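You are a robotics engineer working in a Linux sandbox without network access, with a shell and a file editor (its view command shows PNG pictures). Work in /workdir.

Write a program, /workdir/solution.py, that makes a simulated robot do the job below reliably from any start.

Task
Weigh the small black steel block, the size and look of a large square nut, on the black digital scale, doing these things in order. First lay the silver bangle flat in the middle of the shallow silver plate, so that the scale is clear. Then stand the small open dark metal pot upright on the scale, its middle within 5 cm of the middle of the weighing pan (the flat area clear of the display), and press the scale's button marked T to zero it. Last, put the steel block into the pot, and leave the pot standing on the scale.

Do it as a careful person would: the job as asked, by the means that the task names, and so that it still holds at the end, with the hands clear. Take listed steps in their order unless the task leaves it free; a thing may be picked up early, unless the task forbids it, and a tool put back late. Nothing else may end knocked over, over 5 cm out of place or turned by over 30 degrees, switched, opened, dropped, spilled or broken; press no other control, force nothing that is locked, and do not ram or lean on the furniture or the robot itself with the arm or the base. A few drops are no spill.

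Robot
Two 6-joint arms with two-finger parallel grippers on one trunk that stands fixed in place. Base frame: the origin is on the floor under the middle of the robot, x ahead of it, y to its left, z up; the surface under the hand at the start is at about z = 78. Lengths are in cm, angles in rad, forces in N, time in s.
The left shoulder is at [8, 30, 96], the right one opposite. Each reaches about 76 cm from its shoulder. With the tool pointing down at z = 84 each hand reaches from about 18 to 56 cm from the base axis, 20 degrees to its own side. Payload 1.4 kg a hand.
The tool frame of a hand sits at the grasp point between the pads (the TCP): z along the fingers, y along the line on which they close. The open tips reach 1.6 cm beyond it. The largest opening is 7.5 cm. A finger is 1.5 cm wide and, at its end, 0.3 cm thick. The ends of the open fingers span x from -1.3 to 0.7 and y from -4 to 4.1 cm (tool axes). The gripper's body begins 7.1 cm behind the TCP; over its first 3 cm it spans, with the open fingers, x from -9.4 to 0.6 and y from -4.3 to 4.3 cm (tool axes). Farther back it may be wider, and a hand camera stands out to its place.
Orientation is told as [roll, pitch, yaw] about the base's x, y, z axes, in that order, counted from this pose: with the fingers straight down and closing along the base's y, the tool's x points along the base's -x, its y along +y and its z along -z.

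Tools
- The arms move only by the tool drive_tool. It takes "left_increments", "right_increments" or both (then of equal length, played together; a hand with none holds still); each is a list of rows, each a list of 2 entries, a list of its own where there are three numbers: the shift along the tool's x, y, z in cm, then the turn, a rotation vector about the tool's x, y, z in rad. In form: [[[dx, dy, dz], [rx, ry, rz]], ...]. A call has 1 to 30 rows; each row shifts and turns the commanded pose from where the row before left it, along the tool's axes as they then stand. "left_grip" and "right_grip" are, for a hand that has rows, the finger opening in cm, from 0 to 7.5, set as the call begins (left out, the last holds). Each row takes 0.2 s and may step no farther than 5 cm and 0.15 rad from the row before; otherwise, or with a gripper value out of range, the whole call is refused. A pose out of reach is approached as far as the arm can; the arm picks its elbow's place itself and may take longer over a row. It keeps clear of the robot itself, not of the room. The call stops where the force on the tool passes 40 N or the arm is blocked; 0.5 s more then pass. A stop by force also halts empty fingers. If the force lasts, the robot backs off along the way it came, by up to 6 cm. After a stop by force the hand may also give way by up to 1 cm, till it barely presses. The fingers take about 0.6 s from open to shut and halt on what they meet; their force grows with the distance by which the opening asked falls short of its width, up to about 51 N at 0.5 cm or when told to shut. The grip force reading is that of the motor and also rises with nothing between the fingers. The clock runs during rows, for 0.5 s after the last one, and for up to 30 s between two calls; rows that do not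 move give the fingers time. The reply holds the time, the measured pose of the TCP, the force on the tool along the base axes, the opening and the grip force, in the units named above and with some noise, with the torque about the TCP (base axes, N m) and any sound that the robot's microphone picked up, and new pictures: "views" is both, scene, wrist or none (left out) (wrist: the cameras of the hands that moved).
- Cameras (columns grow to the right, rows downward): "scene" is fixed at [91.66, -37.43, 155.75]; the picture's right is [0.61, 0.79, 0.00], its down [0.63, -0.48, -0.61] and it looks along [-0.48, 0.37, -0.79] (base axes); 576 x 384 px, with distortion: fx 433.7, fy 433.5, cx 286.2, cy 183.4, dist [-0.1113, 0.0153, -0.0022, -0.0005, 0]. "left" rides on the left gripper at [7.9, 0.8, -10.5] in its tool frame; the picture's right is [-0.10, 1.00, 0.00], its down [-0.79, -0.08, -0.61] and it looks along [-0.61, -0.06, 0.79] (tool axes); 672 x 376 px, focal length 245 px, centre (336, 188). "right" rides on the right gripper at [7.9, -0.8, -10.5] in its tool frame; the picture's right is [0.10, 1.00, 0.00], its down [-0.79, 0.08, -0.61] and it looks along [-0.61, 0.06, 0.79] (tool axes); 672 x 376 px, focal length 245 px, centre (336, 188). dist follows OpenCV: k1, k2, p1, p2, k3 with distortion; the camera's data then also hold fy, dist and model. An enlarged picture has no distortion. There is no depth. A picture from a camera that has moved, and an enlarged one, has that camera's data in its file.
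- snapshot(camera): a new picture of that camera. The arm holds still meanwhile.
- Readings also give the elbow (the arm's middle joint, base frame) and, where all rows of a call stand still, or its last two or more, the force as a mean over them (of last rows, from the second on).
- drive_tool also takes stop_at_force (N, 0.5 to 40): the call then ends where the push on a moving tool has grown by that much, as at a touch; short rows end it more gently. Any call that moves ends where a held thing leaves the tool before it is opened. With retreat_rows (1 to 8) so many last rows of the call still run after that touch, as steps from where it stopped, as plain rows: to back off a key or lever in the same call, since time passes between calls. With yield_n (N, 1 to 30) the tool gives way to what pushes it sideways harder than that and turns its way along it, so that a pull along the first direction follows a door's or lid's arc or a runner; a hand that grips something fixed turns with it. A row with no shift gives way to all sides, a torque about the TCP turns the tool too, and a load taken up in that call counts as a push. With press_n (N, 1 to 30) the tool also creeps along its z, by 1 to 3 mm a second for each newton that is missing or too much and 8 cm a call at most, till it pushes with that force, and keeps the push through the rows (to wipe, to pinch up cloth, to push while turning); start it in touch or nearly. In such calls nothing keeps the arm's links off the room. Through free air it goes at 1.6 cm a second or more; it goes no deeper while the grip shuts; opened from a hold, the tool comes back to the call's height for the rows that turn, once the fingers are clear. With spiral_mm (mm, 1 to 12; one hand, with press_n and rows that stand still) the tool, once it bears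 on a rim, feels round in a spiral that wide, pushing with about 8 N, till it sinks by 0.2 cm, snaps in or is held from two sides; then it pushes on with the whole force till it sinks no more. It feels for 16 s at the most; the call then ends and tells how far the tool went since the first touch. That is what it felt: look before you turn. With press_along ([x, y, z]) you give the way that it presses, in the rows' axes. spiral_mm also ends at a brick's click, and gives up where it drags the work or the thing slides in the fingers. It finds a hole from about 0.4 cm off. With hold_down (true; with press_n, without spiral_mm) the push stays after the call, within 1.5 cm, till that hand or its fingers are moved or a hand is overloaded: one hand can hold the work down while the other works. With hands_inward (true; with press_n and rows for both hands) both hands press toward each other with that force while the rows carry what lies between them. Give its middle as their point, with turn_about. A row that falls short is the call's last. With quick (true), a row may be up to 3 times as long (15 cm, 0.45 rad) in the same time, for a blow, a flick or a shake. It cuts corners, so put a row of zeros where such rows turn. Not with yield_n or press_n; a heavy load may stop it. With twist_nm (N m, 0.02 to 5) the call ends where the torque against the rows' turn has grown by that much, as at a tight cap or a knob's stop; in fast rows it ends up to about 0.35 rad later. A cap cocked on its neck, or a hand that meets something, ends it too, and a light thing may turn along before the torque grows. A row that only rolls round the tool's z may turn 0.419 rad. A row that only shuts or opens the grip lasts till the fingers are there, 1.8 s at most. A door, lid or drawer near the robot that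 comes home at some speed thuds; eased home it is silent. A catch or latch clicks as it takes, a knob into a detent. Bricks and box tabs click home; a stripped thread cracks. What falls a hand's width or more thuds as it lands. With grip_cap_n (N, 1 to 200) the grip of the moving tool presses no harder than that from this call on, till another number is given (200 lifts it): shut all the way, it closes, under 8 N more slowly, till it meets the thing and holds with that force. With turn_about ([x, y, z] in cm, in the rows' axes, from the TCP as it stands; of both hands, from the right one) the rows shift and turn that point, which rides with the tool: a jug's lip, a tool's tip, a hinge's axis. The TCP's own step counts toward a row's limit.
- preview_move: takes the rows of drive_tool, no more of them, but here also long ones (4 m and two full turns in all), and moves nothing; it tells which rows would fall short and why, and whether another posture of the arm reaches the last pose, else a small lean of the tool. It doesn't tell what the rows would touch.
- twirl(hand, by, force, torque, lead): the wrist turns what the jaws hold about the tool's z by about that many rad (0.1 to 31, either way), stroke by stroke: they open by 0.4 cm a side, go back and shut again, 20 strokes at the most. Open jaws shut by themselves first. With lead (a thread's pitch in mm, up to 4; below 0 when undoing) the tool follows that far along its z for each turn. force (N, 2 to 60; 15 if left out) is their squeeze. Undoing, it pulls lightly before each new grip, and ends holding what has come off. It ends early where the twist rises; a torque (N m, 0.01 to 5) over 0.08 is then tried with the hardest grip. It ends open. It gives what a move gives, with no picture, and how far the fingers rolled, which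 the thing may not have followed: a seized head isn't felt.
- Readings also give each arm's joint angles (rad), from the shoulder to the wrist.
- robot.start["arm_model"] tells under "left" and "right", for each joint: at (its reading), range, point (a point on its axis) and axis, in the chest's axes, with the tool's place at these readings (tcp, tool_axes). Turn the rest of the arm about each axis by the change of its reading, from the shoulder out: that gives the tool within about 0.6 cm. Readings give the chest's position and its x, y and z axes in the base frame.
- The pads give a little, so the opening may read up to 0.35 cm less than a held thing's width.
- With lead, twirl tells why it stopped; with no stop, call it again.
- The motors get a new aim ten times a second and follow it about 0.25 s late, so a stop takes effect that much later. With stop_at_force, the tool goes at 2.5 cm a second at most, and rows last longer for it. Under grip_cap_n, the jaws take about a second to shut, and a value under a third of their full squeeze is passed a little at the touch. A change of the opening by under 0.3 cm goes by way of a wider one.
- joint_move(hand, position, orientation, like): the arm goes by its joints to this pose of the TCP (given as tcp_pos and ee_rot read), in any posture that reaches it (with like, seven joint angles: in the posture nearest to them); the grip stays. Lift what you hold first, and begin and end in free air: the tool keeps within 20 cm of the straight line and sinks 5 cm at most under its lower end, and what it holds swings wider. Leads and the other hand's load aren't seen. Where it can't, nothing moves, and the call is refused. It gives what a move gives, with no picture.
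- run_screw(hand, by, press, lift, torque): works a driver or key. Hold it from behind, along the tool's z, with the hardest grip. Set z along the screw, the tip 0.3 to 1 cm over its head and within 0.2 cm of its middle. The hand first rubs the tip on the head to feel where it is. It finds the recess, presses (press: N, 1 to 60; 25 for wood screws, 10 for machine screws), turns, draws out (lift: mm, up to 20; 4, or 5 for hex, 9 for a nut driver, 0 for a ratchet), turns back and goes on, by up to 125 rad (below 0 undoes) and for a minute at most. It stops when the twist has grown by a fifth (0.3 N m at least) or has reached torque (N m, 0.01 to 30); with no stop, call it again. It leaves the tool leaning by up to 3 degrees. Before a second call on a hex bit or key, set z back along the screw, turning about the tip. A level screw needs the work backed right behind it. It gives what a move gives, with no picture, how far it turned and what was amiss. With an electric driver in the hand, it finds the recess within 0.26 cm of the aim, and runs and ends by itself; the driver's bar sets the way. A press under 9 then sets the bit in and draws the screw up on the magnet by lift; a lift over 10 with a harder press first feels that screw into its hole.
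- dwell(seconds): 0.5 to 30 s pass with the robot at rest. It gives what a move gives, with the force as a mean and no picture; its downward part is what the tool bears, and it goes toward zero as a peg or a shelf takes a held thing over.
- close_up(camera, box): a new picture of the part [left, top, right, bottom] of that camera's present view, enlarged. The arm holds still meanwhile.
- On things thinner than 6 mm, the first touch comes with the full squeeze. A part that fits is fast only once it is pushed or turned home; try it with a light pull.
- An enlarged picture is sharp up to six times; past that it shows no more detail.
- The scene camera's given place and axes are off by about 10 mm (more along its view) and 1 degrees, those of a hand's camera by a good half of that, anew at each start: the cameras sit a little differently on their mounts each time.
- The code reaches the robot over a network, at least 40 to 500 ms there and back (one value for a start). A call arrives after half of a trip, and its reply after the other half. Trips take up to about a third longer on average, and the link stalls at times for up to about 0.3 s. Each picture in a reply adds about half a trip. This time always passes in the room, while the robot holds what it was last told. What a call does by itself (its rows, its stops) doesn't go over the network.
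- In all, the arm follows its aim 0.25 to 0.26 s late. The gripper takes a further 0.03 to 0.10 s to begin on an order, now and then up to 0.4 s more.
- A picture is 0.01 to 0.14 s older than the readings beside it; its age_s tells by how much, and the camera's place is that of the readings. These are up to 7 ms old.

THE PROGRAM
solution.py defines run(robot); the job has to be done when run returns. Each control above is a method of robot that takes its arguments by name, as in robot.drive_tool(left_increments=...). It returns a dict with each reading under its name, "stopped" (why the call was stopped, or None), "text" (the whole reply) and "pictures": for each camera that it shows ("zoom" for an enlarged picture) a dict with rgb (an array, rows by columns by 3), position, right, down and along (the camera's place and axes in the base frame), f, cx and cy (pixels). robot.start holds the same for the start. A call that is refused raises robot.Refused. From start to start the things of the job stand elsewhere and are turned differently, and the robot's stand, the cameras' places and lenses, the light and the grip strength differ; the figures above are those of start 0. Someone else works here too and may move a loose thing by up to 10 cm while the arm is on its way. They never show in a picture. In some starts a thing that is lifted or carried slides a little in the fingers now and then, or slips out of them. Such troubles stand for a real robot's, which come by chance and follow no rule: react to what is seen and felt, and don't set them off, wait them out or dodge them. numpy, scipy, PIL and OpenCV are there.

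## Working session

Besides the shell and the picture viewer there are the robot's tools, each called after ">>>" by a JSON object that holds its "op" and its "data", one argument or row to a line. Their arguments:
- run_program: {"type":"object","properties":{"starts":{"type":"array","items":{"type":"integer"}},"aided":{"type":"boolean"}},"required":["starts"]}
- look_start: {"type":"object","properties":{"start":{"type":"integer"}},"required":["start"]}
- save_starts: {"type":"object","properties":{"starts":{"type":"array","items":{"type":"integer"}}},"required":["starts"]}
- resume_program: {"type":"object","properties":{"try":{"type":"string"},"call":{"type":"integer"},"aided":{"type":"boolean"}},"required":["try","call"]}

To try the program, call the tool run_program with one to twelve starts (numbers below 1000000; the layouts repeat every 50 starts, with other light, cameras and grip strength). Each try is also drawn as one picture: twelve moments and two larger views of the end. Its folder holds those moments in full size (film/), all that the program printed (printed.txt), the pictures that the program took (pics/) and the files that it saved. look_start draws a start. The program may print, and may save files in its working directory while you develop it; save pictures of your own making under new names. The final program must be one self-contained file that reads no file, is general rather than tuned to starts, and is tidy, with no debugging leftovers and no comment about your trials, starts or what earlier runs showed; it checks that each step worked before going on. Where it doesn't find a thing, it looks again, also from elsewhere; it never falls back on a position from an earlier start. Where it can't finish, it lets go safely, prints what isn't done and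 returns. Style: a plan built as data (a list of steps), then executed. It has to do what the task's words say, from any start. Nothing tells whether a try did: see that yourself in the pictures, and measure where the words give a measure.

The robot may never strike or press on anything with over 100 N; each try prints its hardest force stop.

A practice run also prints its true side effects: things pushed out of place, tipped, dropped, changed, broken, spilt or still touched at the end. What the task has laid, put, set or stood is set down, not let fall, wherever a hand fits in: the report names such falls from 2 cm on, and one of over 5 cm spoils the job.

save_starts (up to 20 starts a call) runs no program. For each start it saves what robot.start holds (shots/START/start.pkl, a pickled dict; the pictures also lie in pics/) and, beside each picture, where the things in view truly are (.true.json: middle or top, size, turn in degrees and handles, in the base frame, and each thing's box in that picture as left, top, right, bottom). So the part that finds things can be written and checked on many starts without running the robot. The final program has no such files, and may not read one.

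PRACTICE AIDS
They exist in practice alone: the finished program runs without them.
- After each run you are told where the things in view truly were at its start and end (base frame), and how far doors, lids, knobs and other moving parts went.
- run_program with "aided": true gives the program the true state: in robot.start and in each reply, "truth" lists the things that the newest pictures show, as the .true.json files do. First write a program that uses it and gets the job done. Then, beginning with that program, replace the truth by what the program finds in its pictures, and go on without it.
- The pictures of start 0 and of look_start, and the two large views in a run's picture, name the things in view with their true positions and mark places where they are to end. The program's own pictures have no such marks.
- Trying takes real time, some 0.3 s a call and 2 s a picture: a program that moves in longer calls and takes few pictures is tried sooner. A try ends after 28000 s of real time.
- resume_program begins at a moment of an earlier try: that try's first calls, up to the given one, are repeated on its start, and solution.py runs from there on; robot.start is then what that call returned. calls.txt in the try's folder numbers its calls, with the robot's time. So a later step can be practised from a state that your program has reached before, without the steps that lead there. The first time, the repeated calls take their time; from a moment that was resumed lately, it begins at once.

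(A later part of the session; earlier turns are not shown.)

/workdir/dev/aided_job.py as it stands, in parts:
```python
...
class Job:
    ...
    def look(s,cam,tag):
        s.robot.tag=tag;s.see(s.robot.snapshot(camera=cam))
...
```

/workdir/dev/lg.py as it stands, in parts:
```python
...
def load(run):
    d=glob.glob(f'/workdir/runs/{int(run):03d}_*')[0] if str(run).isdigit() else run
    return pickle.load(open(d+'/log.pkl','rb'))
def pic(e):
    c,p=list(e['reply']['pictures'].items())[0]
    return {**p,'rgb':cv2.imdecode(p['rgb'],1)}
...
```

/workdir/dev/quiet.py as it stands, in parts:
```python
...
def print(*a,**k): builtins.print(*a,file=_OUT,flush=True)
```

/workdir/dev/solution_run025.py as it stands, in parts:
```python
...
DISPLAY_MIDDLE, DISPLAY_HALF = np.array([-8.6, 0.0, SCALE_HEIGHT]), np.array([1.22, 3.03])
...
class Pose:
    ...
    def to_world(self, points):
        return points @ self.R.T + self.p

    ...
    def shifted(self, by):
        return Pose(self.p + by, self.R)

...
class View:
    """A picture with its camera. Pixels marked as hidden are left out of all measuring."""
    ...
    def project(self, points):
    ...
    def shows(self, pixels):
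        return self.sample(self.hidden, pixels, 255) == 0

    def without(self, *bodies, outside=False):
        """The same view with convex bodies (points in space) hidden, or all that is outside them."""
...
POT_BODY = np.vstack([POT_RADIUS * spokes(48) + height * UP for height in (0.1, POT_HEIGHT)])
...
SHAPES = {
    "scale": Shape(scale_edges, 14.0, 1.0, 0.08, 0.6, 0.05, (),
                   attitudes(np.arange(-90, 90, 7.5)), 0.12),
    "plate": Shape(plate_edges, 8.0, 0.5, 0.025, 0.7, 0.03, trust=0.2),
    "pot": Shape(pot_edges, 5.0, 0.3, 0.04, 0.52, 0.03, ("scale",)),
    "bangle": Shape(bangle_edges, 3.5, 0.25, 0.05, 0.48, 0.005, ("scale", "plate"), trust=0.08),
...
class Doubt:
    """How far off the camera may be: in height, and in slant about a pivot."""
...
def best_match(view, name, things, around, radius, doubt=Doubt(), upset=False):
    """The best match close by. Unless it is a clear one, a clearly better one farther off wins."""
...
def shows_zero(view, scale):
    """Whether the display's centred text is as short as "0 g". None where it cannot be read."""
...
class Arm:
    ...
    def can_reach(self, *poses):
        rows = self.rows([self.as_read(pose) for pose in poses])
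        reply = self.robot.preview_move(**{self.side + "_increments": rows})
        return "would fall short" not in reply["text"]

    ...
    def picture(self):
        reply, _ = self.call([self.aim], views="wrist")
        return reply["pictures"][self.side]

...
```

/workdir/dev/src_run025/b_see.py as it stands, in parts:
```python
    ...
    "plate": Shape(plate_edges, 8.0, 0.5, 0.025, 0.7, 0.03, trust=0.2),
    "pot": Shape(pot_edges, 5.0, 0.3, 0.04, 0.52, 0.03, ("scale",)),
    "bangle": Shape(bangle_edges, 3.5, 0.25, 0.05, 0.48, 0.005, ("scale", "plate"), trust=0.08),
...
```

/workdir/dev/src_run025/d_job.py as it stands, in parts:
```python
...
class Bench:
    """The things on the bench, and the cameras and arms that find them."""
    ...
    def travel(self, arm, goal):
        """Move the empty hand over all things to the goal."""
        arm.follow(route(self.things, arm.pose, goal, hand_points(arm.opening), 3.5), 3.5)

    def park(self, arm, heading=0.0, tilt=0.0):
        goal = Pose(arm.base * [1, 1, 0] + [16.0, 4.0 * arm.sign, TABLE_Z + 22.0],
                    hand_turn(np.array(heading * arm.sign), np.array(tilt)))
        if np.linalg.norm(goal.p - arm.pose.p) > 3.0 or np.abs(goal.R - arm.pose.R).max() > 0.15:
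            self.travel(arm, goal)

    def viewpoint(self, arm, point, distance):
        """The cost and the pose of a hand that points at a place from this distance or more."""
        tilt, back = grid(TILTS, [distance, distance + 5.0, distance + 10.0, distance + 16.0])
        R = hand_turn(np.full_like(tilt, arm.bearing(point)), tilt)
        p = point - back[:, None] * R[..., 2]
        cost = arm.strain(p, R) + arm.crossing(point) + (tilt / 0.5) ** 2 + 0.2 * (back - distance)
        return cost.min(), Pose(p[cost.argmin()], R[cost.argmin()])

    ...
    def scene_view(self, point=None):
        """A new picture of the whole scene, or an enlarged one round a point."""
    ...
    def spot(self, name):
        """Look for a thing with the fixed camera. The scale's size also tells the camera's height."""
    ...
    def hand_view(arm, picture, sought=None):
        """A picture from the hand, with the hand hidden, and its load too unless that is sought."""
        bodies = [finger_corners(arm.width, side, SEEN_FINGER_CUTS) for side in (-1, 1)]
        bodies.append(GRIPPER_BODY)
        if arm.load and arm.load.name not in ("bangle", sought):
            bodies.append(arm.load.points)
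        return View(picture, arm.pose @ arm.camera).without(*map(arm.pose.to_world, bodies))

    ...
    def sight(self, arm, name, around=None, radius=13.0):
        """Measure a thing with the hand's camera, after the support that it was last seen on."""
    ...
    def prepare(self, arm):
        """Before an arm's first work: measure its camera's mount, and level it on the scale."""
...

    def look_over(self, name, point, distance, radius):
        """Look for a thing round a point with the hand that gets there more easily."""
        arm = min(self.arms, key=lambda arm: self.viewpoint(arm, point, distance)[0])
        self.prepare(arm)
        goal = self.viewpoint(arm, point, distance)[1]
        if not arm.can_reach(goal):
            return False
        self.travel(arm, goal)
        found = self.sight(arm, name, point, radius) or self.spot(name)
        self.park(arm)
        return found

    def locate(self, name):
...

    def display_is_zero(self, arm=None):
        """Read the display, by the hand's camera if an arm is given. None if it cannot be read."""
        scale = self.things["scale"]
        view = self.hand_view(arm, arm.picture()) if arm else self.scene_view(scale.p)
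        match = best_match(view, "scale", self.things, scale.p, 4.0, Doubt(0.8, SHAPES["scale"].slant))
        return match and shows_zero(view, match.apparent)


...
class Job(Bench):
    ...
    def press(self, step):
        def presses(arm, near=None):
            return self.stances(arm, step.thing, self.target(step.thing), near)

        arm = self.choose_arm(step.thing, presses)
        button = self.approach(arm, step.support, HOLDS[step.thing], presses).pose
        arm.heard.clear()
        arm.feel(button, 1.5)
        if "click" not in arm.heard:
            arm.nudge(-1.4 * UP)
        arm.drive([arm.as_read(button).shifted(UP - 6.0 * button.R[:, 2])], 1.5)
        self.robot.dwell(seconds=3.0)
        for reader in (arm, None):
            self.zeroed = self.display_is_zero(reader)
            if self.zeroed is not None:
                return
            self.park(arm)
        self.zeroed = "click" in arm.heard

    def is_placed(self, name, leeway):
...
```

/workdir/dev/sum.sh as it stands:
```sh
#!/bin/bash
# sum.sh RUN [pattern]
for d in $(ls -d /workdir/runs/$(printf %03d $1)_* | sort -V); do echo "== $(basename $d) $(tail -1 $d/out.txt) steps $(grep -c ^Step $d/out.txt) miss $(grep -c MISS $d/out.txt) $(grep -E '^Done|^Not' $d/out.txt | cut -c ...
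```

View /workdir/dev/w.png

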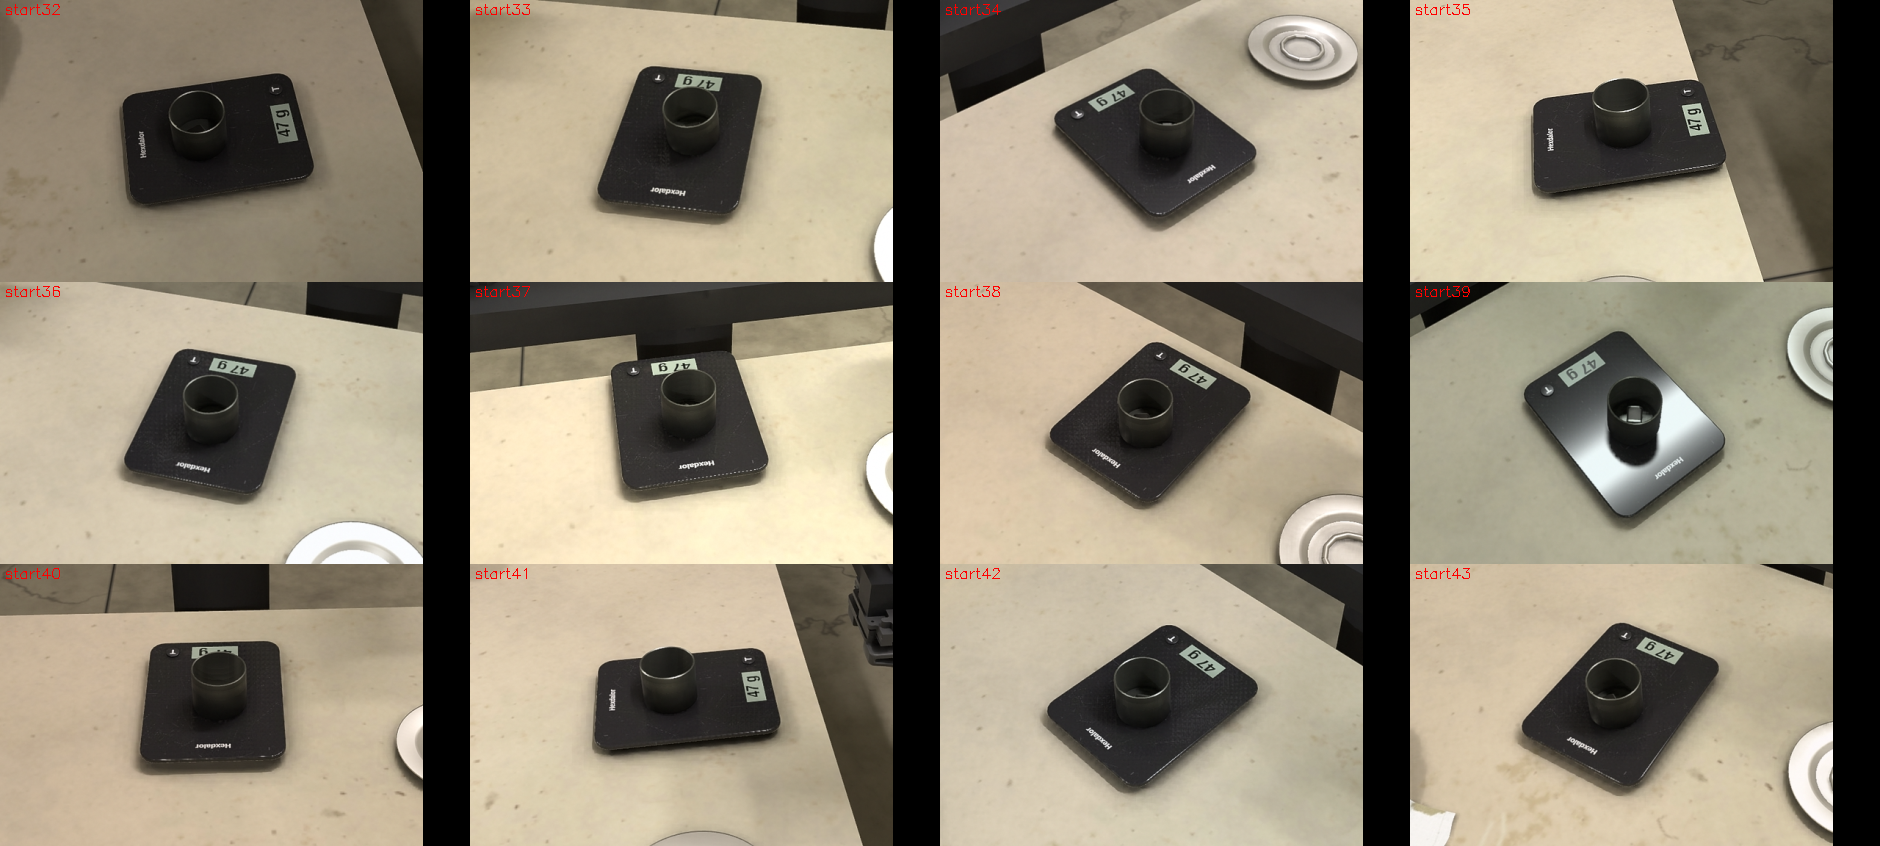

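```bash
cd /workdir && for d in runs/0{12,16,20,21,22,23,24}_*; do [ -f $d/out.txt ] && grep "zero?" $d/out.txt | awk '{printf "%s ",$2} END{print ""}'; done | sort | uniq -c | sort -rn; cat > dev/hid.py <<'E'
from env import *
from PIL import Image
import os
# final pictures of unaided runs: reading as is, and whether the pot covers the display
for d in sorted(glob.glob('runs/01[26]_*')+glob.glob('runs/02[0-3]_*')):
    if not os.path.exists(d+'/log.pkl'): continue
    L=load(d);e=[e for e in L if isinstance(e,dict) and e['reply']['pictures']][-1]
    if not e.get('seen') or e['seen'][-1]['name']!='scale' or not e['seen'][-1]['best']: continue
    s=e['seen'][-1];view=View(pic(e),Pose(*s['eye']));P=Pose(*s['best'][:2])
    pot=Pose(*s['things']['pot']).shifted(P.p-s['things']['scale'][0])
    v2=view.without(pot.to_world(POT_BODY))
    x,y=np.meshgrid(*(np.arange(0.25-h,h-0.2,0.08) for h in DISPLAY_HALF),indexing='ij')
    px=view.project(P.to_world(DISPLAY_MIDDLE+np.dstack([x,y,0*x])));c=1-v2.shows(px).mean()
    if c>0 or shows_zero(view,P) is not False: print(d,'covered %.2f'%c,shows_zero(view,P))
E
python3 dev/hid.py
```

```text
     56 True False 
      5 True True False 
      2 True True True True True True True 
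      2 True None 
      2 
      1 True True True True True False 
runs/012_start52 covered 0.39 False
runs/012_start57 covered 0.10 False
runs/012_start58 covered 0.01 False
runs/012_start60 covered 0.04 False
runs/016_start155 covered 0.25 False
runs/020_start70 covered 0.36 False
runs/020_start74 covered 0.58 False
runs/020_start80 covered 0.20 False
runs/021_start124 covered 0.17 False
runs/022_start109 covered 0.65 None
runs/022_start116 covered 0.14 False
runs/022_start200 covered 0.23 False
runs/022_start227 covered 0.01 False
runs/022_start277 covered 0.53 None
runs/023_start127 covered 0.09 False
runs/023_start164 covered 0.11 False
```

```bash
cd /workdir && python3 - <<'E'
p='src/d_job.py';s=open(p).read()
def rep(a,b):
    global s
    assert s.count(a)==1,a
    s=s.replace(a,b)
rep('''    def look_over(self, name, point, distance, radius):
        """Look for a thing round a point with the hand that gets there more easily."""
        arm = min(self.arms, key=lambda arm: self.viewpoint(arm, point, distance)[0])
        self.prepare(arm)
        goal = self.viewpoint(arm, point, distance)[1]
        if not arm.can_reach(goal):
            return False
        self.travel(arm, goal)
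        found = self.sight(arm, name, point, radius) or self.spot(name)
        self.park(arm)
        return found
''','''    def visit(self, point, distance, look):
        """Take a look (arm -> result) at a point, with the hand that gets there more easily."""
        arm = min(self.arms, key=lambda arm: self.viewpoint(arm, point, distance)[0])
        self.prepare(arm)
        goal = self.viewpoint(arm, point, distance)[1]
        if not arm.can_reach(goal):
            return None
        self.travel(arm, goal)
        result = look(arm)
        self.park(arm)
        return result

    def look_over(self, name, point, distance, radius):
        """Look for a thing round a point with a hand."""
        return self.visit(point, distance,
                          lambda arm: self.sight(arm, name, point, radius) or self.spot(name))
''')
rep('''    def display_is_zero(self, arm=None):
        """Read the display, by the hand's camera if an arm is given. None if it cannot be read."""
        scale = self.things["scale"]
        view = self.hand_view(arm, arm.picture()) if arm else self.scene_view(scale.p)
        match = best_match(view, "scale", self.things, scale.p, 4.0, Doubt(0.8, SHAPES["scale"].slant))
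        return match and shows_zero(view, match.apparent)
''','''    def sees_zero(self, arm=None):
        """Read the display, by the hand's camera if an arm is given. None if it cannot be read."""
        scale, pot = self.things["scale"], self.things["pot"]
        view = self.hand_view(arm, arm.picture()) if arm else self.scene_view(scale.p)
        match = best_match(view, "scale", self.things, scale.p, 4.0, Doubt(0.8, SHAPES["scale"].slant))
        return match and shows_zero(view.without(pot.to_world(POT_BODY)), match.apparent)

    def display_is_zero(self):
        """Read the display with the fixed camera, or else with a hand. None if neither can."""
        zero = self.sees_zero()
        for distance in (9.0, 15.0):
            if zero is None:
                display = self.things["scale"].to_world(DISPLAY_MIDDLE)
                zero = self.visit(display, distance, self.sees_zero)
        return zero
''')
rep('''        for reader in (arm, None):
            self.zeroed = self.display_is_zero(reader)
            if self.zeroed is not None:
                return
            self.park(arm)
        self.zeroed = "click" in arm.heard
''','''        zero = self.sees_zero(arm)
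        if zero is None:
            self.park(arm)
            zero = self.display_is_zero()
        self.zeroed = "click" in arm.heard if zero is None else zero
''')
open(p,'w').write(s)
E
cat > dev/exp8.py <<'E'
# ---- dev: the fixed camera never reads the display
_szero=Bench.sees_zero
Bench.sees_zero=lambda b,arm=None: _szero(b,arm) if arm else None
E
dev/build.sh exp8; sed -n '/def survey/,/^# ---/p' src/d_job.py
```

```text
    def survey(self):
        """Find all things anew. A block that the scale feels is on the pan or else in the pot."""
        if self.handled in self.things:
            self.upset[self.handled] = self.things.pop(self.handled)
        self.handled = None
        for name in ("scale", "plate", "pot", "bangle"):
            self.locate(name)
        if self.block_is_in:
            self.things.pop("block", None)
            self.block_is_in = not self.display_is_zero()
        elif ("block" in self.upset and self.zeroed and self.is_placed("pot", POT_LEEWAY)
              and self.display_is_zero() is False):
            pan = self.target("pot")
            self.things["block"] = Pose(pan)
            self.block_is_in = not (self.spot("block") or self.look_over("block", pan, 16.0, 14.0))
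            return
        if not self.block_is_in:
            self.locate("block")


# ---------------------------------------------------------------------------------------------
```

>>> {"op": "run_program", "data": {
  "starts": [109,277,155,162,137,135,103,90],
  "aided": true
}}

```text
start 109: the program ran to its end; ended at 389 s after 288 calls; force stops 0; side effects: none; picture: runs/026_start109/film.png
truly, at the start (base frame, cm): silver bangle middle [55.2, -10.0, 80.1], turned -90.0 degrees; silver plate top [54.6, 21.9, 78.5], turned -173.0 degrees; punch pot middle [53.7, -28.1, 80.7], turned 87.0 degrees; scale pan top [55.2, -10.0, 79.8], turned -90.0 degrees; scale tare button middle [44.8, -15.5, 79.9], slid to -0.0 (shut 0.0, open 0.2); steel die block middle [44.2, 9.4, 78.8], turned 85.0 degrees; scale middle [53.4, -10.0, 78.9], turned -90.0 degrees; silver offering plate middle [54.6, 21.9, 78.8], turned -173.0 degrees
truly, at the end (base frame, cm): silver bangle middle [54.4, 22.0, 78.8], turned -75.0 degrees; silver plate top [54.6, 21.9, 78.5], turned -173.0 degrees; punch pot middle [53.3, -9.8, 82.5], turned 110.0 degrees; scale pan top [55.2, -10.0, 79.8], turned -90.0 degrees; scale tare button middle [44.8, -15.5, 79.9], slid to -0.0 (shut 0.0, open 0.2); silver offering plate middle [54.6, 21.9, 78.8], turned -173.0 degrees; scale middle [53.4, -10.0, 78.9], turned -90.0 degrees
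truly, parts that move: scale tare button slides from 0 (shut) to 2 (open) mm: -0 at the start, -0 to 2 on the way, -0 at the end; middle left upper drawer slides from 0 (shut) to 340 (open) mm: 0 at the start, 0 to 0 on the way, 0 at the end; far left upper drawer slides from 0 (shut) to 340 (open) mm: 0 at the start, 0 to 0 on the way, 0 at the end; middle left lower drawer slides from 0 (shut) to 340 (open) mm: 0 at the start, 0 to 0 on the way, 0 at the end; far left lower drawer slides from 0 (shut) to 340 (open) mm: 0 at the start, 0 to 0 on the way, 0 at the end

start 277: the program ran to its end; ended at 418 s after 302 calls; force stops 0; side effects: none; picture: runs/026_start277/film.png
truly, at the start (base frame, cm): silver bangle middle [61.7, 5.0, 80.1], turned -90.0 degrees; silver plate top [62.8, 27.0, 78.5], turned -10.0 degrees; punch pot middle [64.1, -21.5, 80.7], turned -108.0 degrees; scale pan top [61.7, 5.0, 79.8], turned -90.0 degrees; scale tare button middle [51.3, -0.5, 79.9], slid to -0.0 (shut 0.0, open 0.2); steel die block middle [44.9, 29.3, 78.8], turned -94.0 degrees; scale middle [59.9, 5.0, 78.9], turned -90.0 degrees; middle left upper drawer middle [42.7, -7.5, 63.7], slid to 0.0 (shut 0.0, open 34.0)
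truly, at the end (base frame, cm): silver bangle middle [63.5, 26.9, 78.8], turned -49.0 degrees; silver plate top [62.8, 26.7, 78.5], turned -10.0 degrees; punch pot middle [60.2, 5.7, 82.5], turned -82.0 degrees; scale pan top [61.7, 5.0, 79.8], turned -90.0 degrees; scale tare button middle [51.3, -0.5, 79.9], slid to -0.0 (shut 0.0, open 0.2)
truly, parts that move: scale tare button slides from 0 (shut) to 2 (open) mm: -0 at the start, -0 to 2 on the way, -0 at the end; middle left upper drawer slides from 0 (shut) to 340 (open) mm: 0 at the start, 0 to 0 on the way, 0 at the end; far left upper drawer slides from 0 (shut) to 340 (open) mm: 0 at the start, 0 to 0 on the way, 0 at the end; middle left lower drawer slides from 0 (shut) to 340 (open) mm: 0 at the start, 0 to 0 on the way, 0 at the end; far left lower drawer slides from 0 (shut) to 340 (open) mm: 0 at the start, 0 to 0 on the way, 0 at the end

start 155: the program ran to its end; ended at 414 s after 259 calls; force stops 0; side effects: none; picture: runs/026_start155/film.png
truly, at the start (base frame, cm): silver bangle middle [31.5, 0.0, 80.1], turned -90.0 degrees; silver plate top [42.0, 32.6, 78.5], turned -13.0 degrees; punch pot middle [42.5, -18.1, 80.7], turned 141.0 degrees; scale pan top [31.5, 0.0, 79.8], turned -90.0 degrees; scale tare button middle [21.1, -5.5, 79.9], slid to -0.0 (shut 0.0, open 0.2); steel die block middle [20.8, 17.6, 78.8], turned -97.0 degrees; scale middle [29.7, 0.0, 78.9], turned -90.0 degrees; silver offering plate middle [42.0, 32.6, 78.8], turned -13.0 degrees; middle left upper drawer middle [37.7, -12.5, 63.7], slid to 0.0 (shut 0.0, open 34.0)
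truly, at the end (base frame, cm): silver bangle middle [42.0, 32.9, 78.8], turned -35.0 degrees; silver plate top [42.0, 32.9, 78.5], turned -13.0 degrees; punch pot middle [31.2, 0.7, 82.5], turned 175.0 degrees; scale pan top [31.5, 0.0, 79.8], turned -90.0 degrees; scale tare button middle [21.1, -5.5, 79.9], slid to -0.0 (shut 0.0, open 0.2); steel die block middle [31.5, 0.5, 81.0], turned -141.0 degrees; silver offering plate middle [42.0, 32.9, 78.8], turned -13.0 degrees; scale middle [29.7, 0.0, 78.9], turned -90.0 degrees
truly, parts that move: scale tare button slides from 0 (shut) to 2 (open) mm: -0 at the start, -0 to 2 on the way, -0 at the end; middle left upper drawer slides from 0 (shut) to 340 (open) mm: 0 at the start, 0 to 0 on the way, 0 at the end; far left upper drawer slides from 0 (shut) to 340 (open) mm: 0 at the start, 0 to 0 on the way, 0 at the end; far left lower drawer slides from 0 (shut) to 340 (open) mm: 0 at the start, 0 to 0 on the way, 0 at the end

start 162: the program ran to its end; ended at 383 s after 272 calls; force stops 0; side effects: none; picture: runs/026_start162/film.png
truly, at the start (base frame, cm): silver bangle middle [35.1, 0.0, 80.1], turned -90.0 degrees; silver plate top [45.0, 32.8, 78.5], turned 52.0 degrees; punch pot middle [54.8, -12.5, 80.7], turned 131.0 degrees; scale pan top [35.1, 0.0, 79.8], turned -90.0 degrees; scale tare button middle [24.7, -5.5, 79.9], slid to -0.0 (shut 0.0, open 0.2); steel die block middle [22.5, 21.1, 78.8], turned 1.0 degrees; scale middle [33.3, 0.0, 78.9], turned -90.0 degrees; silver offering plate middle [45.0, 32.8, 78.8], turned 52.0 degrees; middle left upper drawer middle [37.7, -12.5, 63.7], slid to 0.0 (shut 0.0, open 34.0)
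truly, at the end (base frame, cm): silver bangle middle [44.9, 32.5, 78.8], turned -33.0 degrees; silver plate top [45.0, 32.5, 78.5], turned 52.0 degrees; punch pot middle [35.2, 0.4, 82.5], turned 157.0 degrees; scale pan top [35.1, 0.0, 79.8], turned -90.0 degrees; scale tare button middle [24.7, -5.5, 79.9], slid to -0.0 (shut 0.0, open 0.2); steel die block middle [35.6, 0.1, 81.0], turned 41.0 degrees; silver offering plate middle [45.0, 32.5, 78.8], turned 52.0 degrees; scale middle [33.3, 0.0, 78.9], turned -90.0 degrees; middle left upper drawer middle [37.7, -12.5, 63.7], slid to 0.0 (shut 0.0, open 34.0)
truly, parts that move: scale tare button slides from 0 (shut) to 2 (open) mm: -0 at the start, -0 to 2 on the way, -0 at the end; middle left upper drawer slides from 0 (shut) to 340 (open) mm: 0 at the start, 0 to 0 on the way, 0 at the end; far left upper drawer slides from 0 (shut) to 340 (open) mm: 0 at the start, 0 to 0 on the way, 0 at the end; far left lower drawer slides from 0 (shut) to 340 (open) mm: 0 at the start, 0 to 0 on the way, 0 at the end; middle left lower drawer slides from 0 (shut) to 340 (open) mm: 0 at the start, 0 to 0 on the way, 0 at the end

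start 137: the program ran to its end; ended at 322 s after 244 calls; force stops 0; side effects: none; picture: runs/026_start137/film.png
truly, at the start (base frame, cm): silver bangle middle [35.3, -5.0, 80.1], turned -90.0 degrees; silver plate top [48.7, 21.5, 78.5], turned -178.0 degrees; punch pot middle [43.2, -30.6, 80.7], turned 1.0 degrees; scale pan top [35.3, -5.0, 79.8], turned -90.0 degrees; scale tare button middle [24.9, -10.5, 79.9], slid to -0.0 (shut 0.0, open 0.2); steel die block middle [27.1, 15.5, 78.8], turned 132.0 degrees; scale middle [33.5, -5.0, 78.9], turned -90.0 degrees; silver offering plate middle [48.7, 21.5, 78.8], turned -178.0 degrees; middle left upper drawer middle [42.7, -17.5, 63.7], slid to 0.0 (shut 0.0, open 34.0)
truly, at the end (base frame, cm): silver bangle middle [48.8, 21.8, 78.8], turned -58.0 degrees; silver plate top [48.8, 21.7, 78.5], turned -179.0 degrees; punch pot middle [35.1, -4.5, 82.5], turned 44.0 degrees; scale pan top [35.3, -5.0, 79.8], turned -90.0 degrees; scale tare button middle [24.9, -10.5, 79.9], slid to -0.0 (shut 0.0, open 0.2); steel die block middle [35.1, -4.4, 81.0], turned 134.0 degrees; silver offering plate middle [48.8, 21.7, 78.8], turned -179.0 degrees; scale middle [33.5, -5.0, 78.9], turned -90.0 degrees; far left upper drawer middle [42.7, 39.5, 63.7], slid to 0.0 (shut 0.0, open 34.0); middle left upper drawer middle [42.7, -17.5, 63.7], slid to 0.0 (shut 0.0, open 34.0)
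truly, parts that move: scale tare button slides from 0 (shut) to 2 (open) mm: -0 at the start, -0 to 2 on the way, -0 at the end; middle left upper drawer slides from 0 (shut) to 340 (open) mm: 0 at the start, 0 to 0 on the way, 0 at the end; far left upper drawer slides from 0 (shut) to 340 (open) mm: 0 at the start, 0 to 0 on the way, 0 at the end; middle left lower drawer slides from 0 (shut) to 340 (open) mm: 0 at the start, 0 to 0 on the way, 0 at the end; far left lower drawer slides from 0 (shut) to 340 (open) mm: 0 at the start, 0 to 0 on the way, 0 at the end

start 135: the program ran to its end; ended at 543 s after 349 calls; force stops 0; side effects: none; picture: runs/026_start135/film.png
truly, at the start (base frame, cm): silver bangle middle [60.7, -5.0, 80.1], turned -90.0 degrees; silver plate top [63.4, 24.2, 78.5], turned -29.0 degrees; punch pot middle [54.8, -26.3, 80.7], turned 56.0 degrees; scale pan top [60.7, -5.0, 79.8], turned -90.0 degrees; scale tare button middle [50.3, -10.5, 79.9], slid to -0.0 (shut 0.0, open 0.2); steel die block middle [49.3, 16.2, 78.8], turned -137.0 degrees; scale middle [58.9, -5.0, 78.9], turned -90.0 degrees
truly, at the end (base frame, cm): silver bangle middle [62.9, 24.9, 78.8], turned -67.0 degrees; silver plate top [63.3, 24.2, 78.5], turned -28.0 degrees; punch pot middle [59.2, -4.7, 82.5], turned 74.0 degrees; scale pan top [60.7, -5.0, 79.8], turned -90.0 degrees; scale tare button middle [50.3, -10.5, 79.9], slid to -0.0 (shut 0.0, open 0.2); steel die block middle [60.6, -5.8, 81.0], turned -125.0 degrees
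truly, parts that move: scale tare button slides from 0 (shut) to 2 (open) mm: -0 at the start, -0 to 2 on the way, -0 at the end; middle left upper drawer slides from 0 (shut) to 340 (open) mm: 0 at the start, 0 to 0 on the way, 0 at the end; middle left lower drawer slides from 0 (shut) to 340 (open) mm: 0 at the start, 0 to 0 on the way, 0 at the end; far left upper drawer slides from 0 (shut) to 340 (open) mm: 0 at the start, 0 to 0 on the way, 0 at the end; far left lower drawer slides from 0 (shut) to 340 (open) mm: 0 at the start, 0 to 0 on the way, 0 at the end

start 103: the program ran to its end; ended at 379 s after 245 calls; force stops 0; side effects: none; picture: runs/026_start103/film.png
truly, at the start (base frame, cm): silver bangle middle [48.8, -20.1, 80.1], turned -90.0 degrees; silver plate top [66.6, 3.2, 78.5], turned -54.0 degrees; punch pot middle [45.4, -42.3, 80.7], turned 129.0 degrees; scale pan top [48.8, -20.1, 79.8], turned -90.0 degrees; scale tare button middle [38.4, -25.6, 79.9], slid to -0.0 (shut 0.0, open 0.2); steel die block middle [27.7, -10.1, 78.8], turned -158.0 degrees; scale middle [47.0, -20.1, 78.9], turned -90.0 degrees; middle left upper drawer middle [42.7, -17.5, 63.7], slid to 0.0 (shut 0.0, open 34.0)
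truly, at the end (base frame, cm): silver bangle middle [66.9, 3.0, 78.8], turned -77.0 degrees; silver plate top [66.6, 3.2, 78.5], turned -54.0 degrees; punch pot middle [47.0, -19.1, 82.5], turned 168.0 degrees; scale pan top [48.8, -20.1, 79.8], turned -90.0 degrees; scale tare button middle [38.4, -25.6, 79.9], slid to -0.0 (shut 0.0, open 0.2); steel die block middle [47.2, -19.1, 81.0], turned -166.0 degrees; scale middle [47.0, -20.1, 78.9], turned -90.0 degrees; middle left upper drawer middle [42.7, -17.5, 63.7], slid to 0.0 (shut 0.0, open 34.0)
truly, parts that move: scale tare button slides from 0 (shut) to 2 (open) mm: -0 at the start, -0 to 2 on the way, -0 at the end; middle left upper drawer slides from 0 (shut) to 340 (open) mm: 0 at the start, 0 to 0 on the way, 0 at the end; far left upper drawer slides from 0 (shut) to 340 (open) mm: 0 at the start, 0 to 0 on the way, 0 at the end; middle left lower drawer slides from 0 (shut) to 340 (open) mm: 0 at the start, 0 to 0 on the way, 0 at the end

start 90: the program ran to its end; ended at 410 s after 255 calls; force stops 0; side effects: none; picture: runs/026_start90/film.png
truly, at the start (base frame, cm): silver bangle middle [50.2, 0.0, 80.1], turned -90.0 degrees; silver plate top [57.5, 29.5, 78.5], turned 116.0 degrees; punch pot middle [58.1, -14.5, 80.7], turned -162.0 degrees; scale pan top [50.2, 0.0, 79.8], turned -90.0 degrees; scale tare button middle [39.8, -5.5, 79.9], slid to -0.0 (shut 0.0, open 0.2); steel die block middle [39.1, 17.5, 78.8], turned 94.0 degrees; scale middle [48.4, 0.0, 78.9], turned -90.0 degrees; silver offering plate middle [57.5, 29.5, 78.8], turned 116.0 degrees; middle left upper drawer middle [47.7, -12.5, 63.7], slid to 0.0 (shut 0.0, open 34.0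)
truly, at the end (base frame, cm): silver bangle middle [57.3, 29.7, 78.8], turned -77.0 degrees; silver plate top [57.5, 29.5, 78.5], turned 116.0 degrees; punch pot middle [50.3, 0.5, 82.5], turned -141.0 degrees; scale pan top [50.2, 0.0, 79.8], turned -90.0 degrees; scale tare button middle [39.8, -5.5, 79.9], slid to -0.0 (shut 0.0, open 0.2); steel die block middle [50.7, 0.2, 81.0], turned 149.0 degrees; silver offering plate middle [57.5, 29.5, 78.8], turned 116.0 degrees
truly, parts that move: scale tare button slides from 0 (shut) to 2 (open) mm: -0 at the start, -0 to 2 on the way, -0 at the end; middle left upper drawer slides from 0 (shut) to 340 (open) mm: 0 at the start, 0 to 0 on the way, 0 at the end; middle left lower drawer slides from 0 (shut) to 340 (open) mm: 0 at the start, 0 to 0 on the way, 0 at the end; far left upper drawer slides from 0 (shut) to 340 (open) mm: 0 at the start, 0 to 0 on the way, 0 at the end; far left lower drawer slides from 0 (shut) to 340 (open) mm: 0 at the start, 0 to 0 on the way, 0 at the end
```

```bash
cd /workdir && dev/sum.sh 26 "zero|RAISED|DRAWN" 8; sed -n '/^Step: lay/,/^Step: stand/p' runs/026_start135/out.txt | cut -c1-140 | head -60
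```

```text
== 026_start90 calls 256 time 409.8 steps 4 miss 0 Done: the block is in the pot on the zeroed scale.
Step: press T to zero the scale
  zero? True
  zero? False
Done: the block is in the pot on the zeroed scale.
== 026_start103 calls 246 time 378.6 steps 4 miss 0 Done: the block is in the pot on the zeroed scale.
Step: press T to zero the scale
  zero? True
  zero? False
Done: the block is in the pot on the zeroed scale.
== 026_start109 calls 289 time 389.3 steps 4 miss 8 Done: the block is in the pot on the zeroed scale.
Step: press T to zero the scale
  zero? True
  zero? False
Done: the block is in the pot on the zeroed scale.
== 026_start135 calls 350 time 543.0 steps 4 miss 11 Done: the block is in the pot on the zeroed scale.
Step: press T to zero the scale
  zero? True
  zero? False
Done: the block is in the pot on the zeroed scale.
== 026_start137 calls 245 time 322.4 steps 4 miss 0 Done: the block is in the pot on the zeroed scale.
Step: press T to zero the scale
  zero? True
  zero? False
Done: the block is in the pot on the zeroed scale.
== 026_start155 calls 260 time 413.5 steps 4 miss 3 Done: the block is in the pot on the zeroed scale.
Step: press T to zero the scale
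  zero? True
  zero? None
  zero? False
Done: the block is in the pot on the zeroed scale.
== 026_start162 calls 273 time 383.0 steps 4 miss 0 Done: the block is in the pot on the zeroed scale.
Step: press T to zero the scale
  zero? True
  zero? False
Done: the block is in the pot on the zeroed scale.
== 026_start277 calls 303 time 417.7 steps 4 miss 0 Done: the block is in the pot on the zeroed scale.
Step: press T to zero the scale
  zero? True
  zero? False
Done: the block is in the pot on the zeroed scale.
Step: lay the bangle flat in the middle of the plate
  [36] left   scale  m0.96 v0.72 n0.53 err [ 0.08 -0.94  0.  ] lift 0.24 slant [-0.8  0.2]  
  [36] left   bangle m0.78 v1.00 n0.22 err [ 0.11 -0.78  0.12] lift 0.02 slant [-0. -0.]  
  [36] left   bangle m0.78 v1.00 n0.39 err [ 0.11 -0.78  0.12] lift 0.02 slant [-0. -0.]  
  [46] left   scale  m0.93 v0.49 n0.58 err [ 0.17 -0.89  0.  ] lift 0.14 slant [-0.   0.1]  
  [46] left   bangle m0.76 v1.00 n0.32 err [ 0.22 -0.82  0.12] lift -0.01 slant [-0. -0.]  
  [46] left   bangle m0.76 v1.00 n0.40 err [ 0.22 -0.82  0.12] lift -0.01 slant [-0. -0.]  
  [68] feel True [ 0.35 -0.18  0.07] rise -1.03
   true bangle [60.7  -5.   79.68] -> [61.2  -5.2  79.78] tilt 2
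  [69] grip left 0.66 tilt 45 r 64
  [70] left   bangle m0.81 v0.78 n0.00 err [ 0.42 -1.06  0.02] lift 0.00 slant [-0.  0.]  
  [78] left   plate  m0.85 v0.92 n0.53 err [0.02 0.13 0.  ] lift -0.31 slant [ 0.7 -0.7]  
  [82] left   plate  m0.61 v0.90 n0.54 err [-0.15  0.34  0.  ] lift -0.12 slant [ 0.3 -1.1]  MISS
  [82] left   plate  m0.79 v0.91 n0.54 err [0.17 0.22 0.  ] lift -0.06 slant [0.7 0.1]  
  [100] feel True [0.58 0.   0.24] rise -0.67
  [120] feel True [ 0.62 -0.05  0.27] rise -0.67
  [124] zoom   scale  m0.71 v1.00 n0.24 err [ 0.06 -0.86  0.  ]   
  [125] zoom   plate  m0.91 v1.00 n0.34 err [ 0.59 -0.81  0.  ]   
  [126] zoom   pot    m0.64 v1.00 n0.61 err [ 0.88 -2.14  0.05]   
  [127] zoom   bangle m0.85 v1.00 n0.00 err [ 0.6  -1.18  0.12]   
  [128] zoom   block  m0.67 v1.00 n0.50 err [ 0.64 -0.75  0.  ]   MISS
Step: stand the pot on the middle of the weighing pan
```

```bash
cd /workdir && sed -n '1,/^Step: lay/p' runs/026_start135/out.txt | cut -c1-140; sed -n '/^Step: stand/,$p' runs/026_start135/out.txt | grep -v aloft | cut -c1-140 | head -60; python3 dev/lg.py pics runs/026_start135 82 124 126
```

```text
  [3] scene  scale  m0.50 v1.00 n0.37 err [-0.44 -0.83  0.  ]   MISS
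  [4] zoom   scale  m0.71 v1.00 n0.52 err [-0.32 -0.93  0.  ]   
  [5] scene  plate  m0.93 v1.00 n0.61 at [63.65 22.89 78.  ]   
  [6] zoom   plate  m0.91 v1.00 n0.36 at [63.61 23.3  78.  ]   
  [7] scene  pot    m0.78 v1.00 n0.62 err [-0.53 -0.88  0.05]   
  [8] zoom   pot    m0.64 v1.00 n0.61 err [-0.4  -0.87  0.05]   
  [9] scene  bangle m0.98 v1.00 n0.32 err [-0.2  -0.94  0.12]   
  [10] zoom   bangle m0.66 v1.00 n0.31 err [-0.16 -1.02  0.12]   
  [11] scene  block  m0.93 v1.00 n0.67 err [-0.04 -0.79  0.  ]   
  [12] zoom   block  m0.63 v1.00 n0.52 err [ 0.26 -0.81  0.  ]   MISS
  [13] zoom   block  m0.47 v1.00 n0.43 err [-36.74  30.94   0.  ]   MISS
  [14] zoom   block  m0.44 v1.00 n0.43 err [-16.3  -44.19   0.  ]   MISS
  [15] zoom   block  m0.54 v1.00 n0.45 err [-16.16 -44.29   0.  ]   MISS
  [16] scene  block  m0.93 v1.00 n0.67 err [-0.04 -0.79  0.  ]   
  mount left [  7.86   0.71 -11.2 ] calls 9
  [27] left   scale  m0.93 v0.95 n0.67 err [ 0.05 -0.85  0.  ] lift 0.67 slant [-2.8 -1.6]  
  [30] left   block  m0.87 v1.00 n0.50 err [-0.12 -0.07  0.  ] lift -0.03 slant [ 0. -0.]  
Step: lay the bangle flat in the middle of the plate
Step: stand the pot on the middle of the weighing pan
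  mount right [  7.9   -1.59 -10.75] calls 3
  [134] right  scale  m0.92 v0.86 n0.69 err [0.25 0.17 0.  ] lift -0.53 slant [-1.9  1.9]  
  [138] right  pot    m0.90 v1.00 n0.31 err [ 0.45 -0.07  0.05] lift 0.00 slant [0.2 0.7]  
  [141] right  pot    m0.93 v1.00 n0.00 err [0.37 0.15 0.05] lift 0.03 slant [0.  0.2]  
  [147] right  pot    m0.90 v1.00 n0.00 err [0.24 0.2  0.05] lift -0.04 slant [ 0.1 -0.3]  
  [164] feel False [ 0.02 -0.01 -0.07] rise 0.54
  [165] grip right 6.42 tilt 36 r 49
  [166] right  pot    m0.83 v0.58 n0.00 err [ 0.21  0.17 -0.05] lift -0.00 slant [0.1 0. ]  
  [184] right  scale  m0.83 v0.54 n0.35 err [0.22 0.24 0.  ] lift 0.10 slant [ 0.1 -0.4]  
  [201] feel True [0.31 0.2  0.17] rise 0.43
  [205] zoom   scale  m0.71 v1.00 n0.34 err [ 0.06 -0.88  0.  ]   
  [206] zoom   plate  m0.91 v1.00 n0.36 err [ 0.59 -0.8   0.  ]   
  [207] zoom   pot    m0.59 v1.00 n0.30 err [ 0.07 -0.65  0.05]   
  [208] zoom   bangle m0.85 v1.00 n0.31 err [ 0.6  -1.21  0.12]   
  [209] zoom   block  m0.64 v1.00 n0.51 err [ 0.65 -0.76  0.  ]   MISS
Step: press T to zero the scale
  [214] right  scale  m0.81 v0.72 n0.42 err [ 0.22 -0.08  0.  ] lift 0.14 slant [-0.4 -0.1]  
  [218] right  scale  m0.81 v0.55 n0.46 err [-0.03 -0.37  0.  ] lift 0.40 slant [-1.  -0.7]  
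  [234] heard: click
  [238] feel True [ 0.04 -0.02 -0.44] rise -0.11
  [241] right  scale  m0.83 v0.72 n0.44 err [ 0.19 -0.05  0.  ]   
  zero? True
  [243] zoom   scale  m0.71 v1.00 n0.35 err [ 0.07 -0.88  0.  ]   
  [244] zoom   plate  m0.91 v1.00 n0.36 err [ 0.59 -0.8   0.  ]   
  [245] zoom   pot    m0.52 v1.00 n0.34 err [ 0.24 -0.75  0.05]   MISS
  [246] scene  pot    m0.62 v1.00 n0.57 err [ 4.9  24.1  -1.75]   
  [247] zoom   pot    m0.45 v1.00 n0.34 err [ 4.82 24.49 -1.75]   MISS
  [248] zoom   pot    m0.61 v1.00 n0.35 err [ 0.08 -0.65  0.05]   
  [249] zoom   bangle m0.85 v1.00 n0.31 err [ 0.61 -1.21  0.12]   
  [250] zoom   block  m0.64 v1.00 n0.52 err [ 0.64 -0.77  0.  ]   MISS
Step: put the steel block into the pot
  [255] left   block  m0.92 v1.00 n0.47 err [-0.15  0.35  0.  ] lift -0.00 slant [ 0. -0.]  
  [259] left   block  m0.69 v1.00 n0.55 err [-0.39  0.2   0.  ] lift -0.16 slant [-0.  0.]  
  [259] left   block  m0.83 v1.00 n0.72 err [-0.31  0.12  0.  ] lift 0.01 slant [ 0. -0.]  
  [283] feel True [ 0.1  -0.01 -0.27] rise -0.68
  [287] left   block  m0.74 v1.00 n0.40 err [-0.28  0.07  0.  ] lift -0.05 slant [-0.  0.]  
  [291] grip left 2.17 tilt 18 r 45
  [297] left   scale  m0.84 v0.38 n0.34 err [-0.06 -1.07  0.  ] lift 0.56 slant [0.9 1.5]  
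  [297] left   pot    m0.76 v0.86 n0.29 err [-0.11 -0.78  0.05] lift 0.20 slant [-0.5 -0.8]  
  [297] left   pot    m0.76 v0.86 n0.31 err [-0.11 -0.78  0.05] lift 0.20 slant [-0.5 -0.8]  
   true pot [59.3  -4.7  79.85] -> [59.6  -4.9  79.75] tilt 0
  [329] feel True [ 0.43 -0.35  0.84] rise -1.13
  [342] zoom   scale  m0.70 v1.00 n0.34 err [ 0.06 -0.87  0.  ]   
  [343] zoom   plate  m0.91 v1.00 n0.34 err [ 0.59 -0.8   0.  ]   
  [344] zoom   pot    m0.52 v1.00 n0.34 err [ 0.29 -0.79  0.05]   
  [345] zoom   bangle m0.86 v1.00 n0.32 err [ 0.59 -1.19  0.12]   
  [348] right  scale  m0.82 v0.74 n0.31 err [ 0.14 -0.08  0.  ]   
  zero? False
Done: the block is in the pot on the zeroed scale.
calls 350 time 543.0
```

View /workdir/dev/w.png

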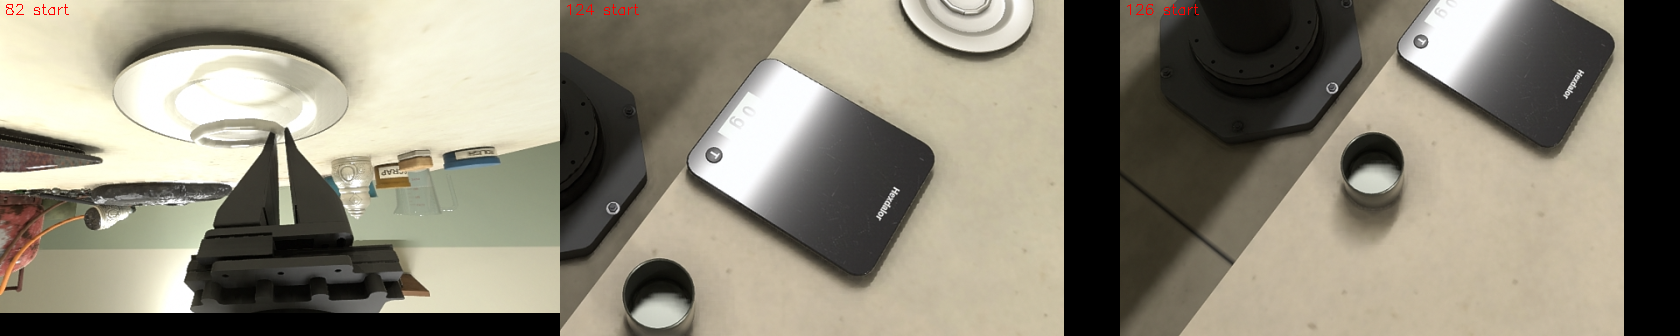

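```bash
cd /workdir && cat > dev/potm.py <<'E'
import re,glob,numpy as np
T=[];F=[]
for f in glob.glob('/workdir/runs/0[12]*/out.txt'):
    if int(f.split('/')[-2][:3])<12: continue
    for l in open(f):
        m=re.match(r'\s+\[(\d+)\] (\w+) +pot +m([\d.]+) v([\d.]+) n([\d.]+) err \[\s*(\S+)\s+(\S+)',l)
        if not m or 'UP' in l or m[2]=='scene': continue
        e=np.hypot(float(m[6]),float(m[7]));(T if e<2.6 else F).append((float(m[3]),m[2],f.split('/')[-2],int(m[1]),round(e,1)))
print(len(T),'true lowest',sorted(T)[:10]);print(len(F),'false highest',sorted(F)[-8:])
E
python3 dev/potm.py
```

```text
1206 true lowest [(0.16, 'right', '012_start58', 86, np.float64(1.0)), (0.23, 'zoom', '014_start110', 169, np.float64(1.9)), (0.27, 'right', '021_start123', 83, np.float64(2.2)), (0.3, 'zoom', '014_start114', 365, np.float64(0.7)), (0.32, 'zoom', '014_start114', 209, np.float64(0.7)), (0.32, 'zoom', '014_start114', 323, np.float64(0.7)), (0.33, 'right', '014_start114', 269, np.float64(2.2)), (0.33, 'zoom', '014_start114', 368, np.float64(0.7)), (0.35, 'right', '014_start114', 269, np.float64(2.3)), (0.35, 'right', '014_start114', 307, np.float64(2.5))]
76 false highest [(0.81, 'zoom', '021_start124', 8, np.float64(3.2)), (0.82, 'zoom', '016_start166', 8, np.float64(2.9)), (0.82, 'zoom', '020_start80', 8, np.float64(2.8)), (0.85, 'zoom', '012_start58', 8, np.float64(3.3)), (0.86, 'zoom', '016_start161', 8, np.float64(3.3)), (0.86, 'zoom', '022_start277', 8, np.float64(4.1)), (0.86, 'zoom', '026_start277', 8, np.float64(4.1)), (0.9, 'zoom', '012_start52', 8, np.float64(3.6))]
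```

```bash
cd /workdir && sed -i "s/if int(f.split('\/')\[-2\]\[:3\])<12: continue/if int(f.split('\/')[-2][:3]) not in (12,16,18,20,21,22,23,24,26): continue/; s/m\[2\]=='scene'/m[2]!='zoom' or int(m[1])<30/; s/round(e,1)/round(float(e),1)/" dev/potm.py && python3 dev/potm.py
```

```text
328 true lowest [(0.41, 'zoom', '018_start27', 187, 0.5), (0.43, 'zoom', '021_start123', 157, 2.5), (0.46, 'zoom', '018_start27', 273, 0.5), (0.5, 'zoom', '018_start27', 271, 0.5), (0.52, 'zoom', '026_start135', 245, 0.8), (0.52, 'zoom', '026_start135', 344, 0.8), (0.54, 'zoom', '018_start27', 189, 0.3), (0.55, 'zoom', '018_start27', 156, 0.3), (0.59, 'zoom', '026_start135', 207, 0.7), (0.61, 'zoom', '016_start155', 344, 1.5)]
6 false highest [(0.44, 'zoom', '018_start27', 274, 19.3), (0.45, 'zoom', '026_start135', 247, 25.0), (0.71, 'zoom', '021_start123', 192, 4.1), (0.72, 'zoom', '021_start123', 275, 4.0), (0.73, 'zoom', '021_start123', 159, 3.8), (0.8, 'zoom', '021_start123', 71, 3.4)]
```

```bash
cd /workdir && sed -i 's/"pot": Shape(pot_edges, 5.0, 0.3, 0.04, 0.52, 0.03, ("scale",)),/"pot": Shape(pot_edges, 5.0, 0.3, 0.04, 0.52, 0.03, ("scale",), trust=0.08),/' src/b_see.py && dev/build.sh final && awk 'length>104{print FNR": "length}' solution.py; grep -n '"pot": Shape' solution.py; grep -c -E "truth|Spy|_S\[" solution.py; md5sum solution.py
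```

```text
371:    "pot": Shape(pot_edges, 5.0, 0.3, 0.04, 0.52, 0.03, ("scale",), trust=0.08),
0
0979e79a84ea591c90a34dd392b393f5  solution.py
```

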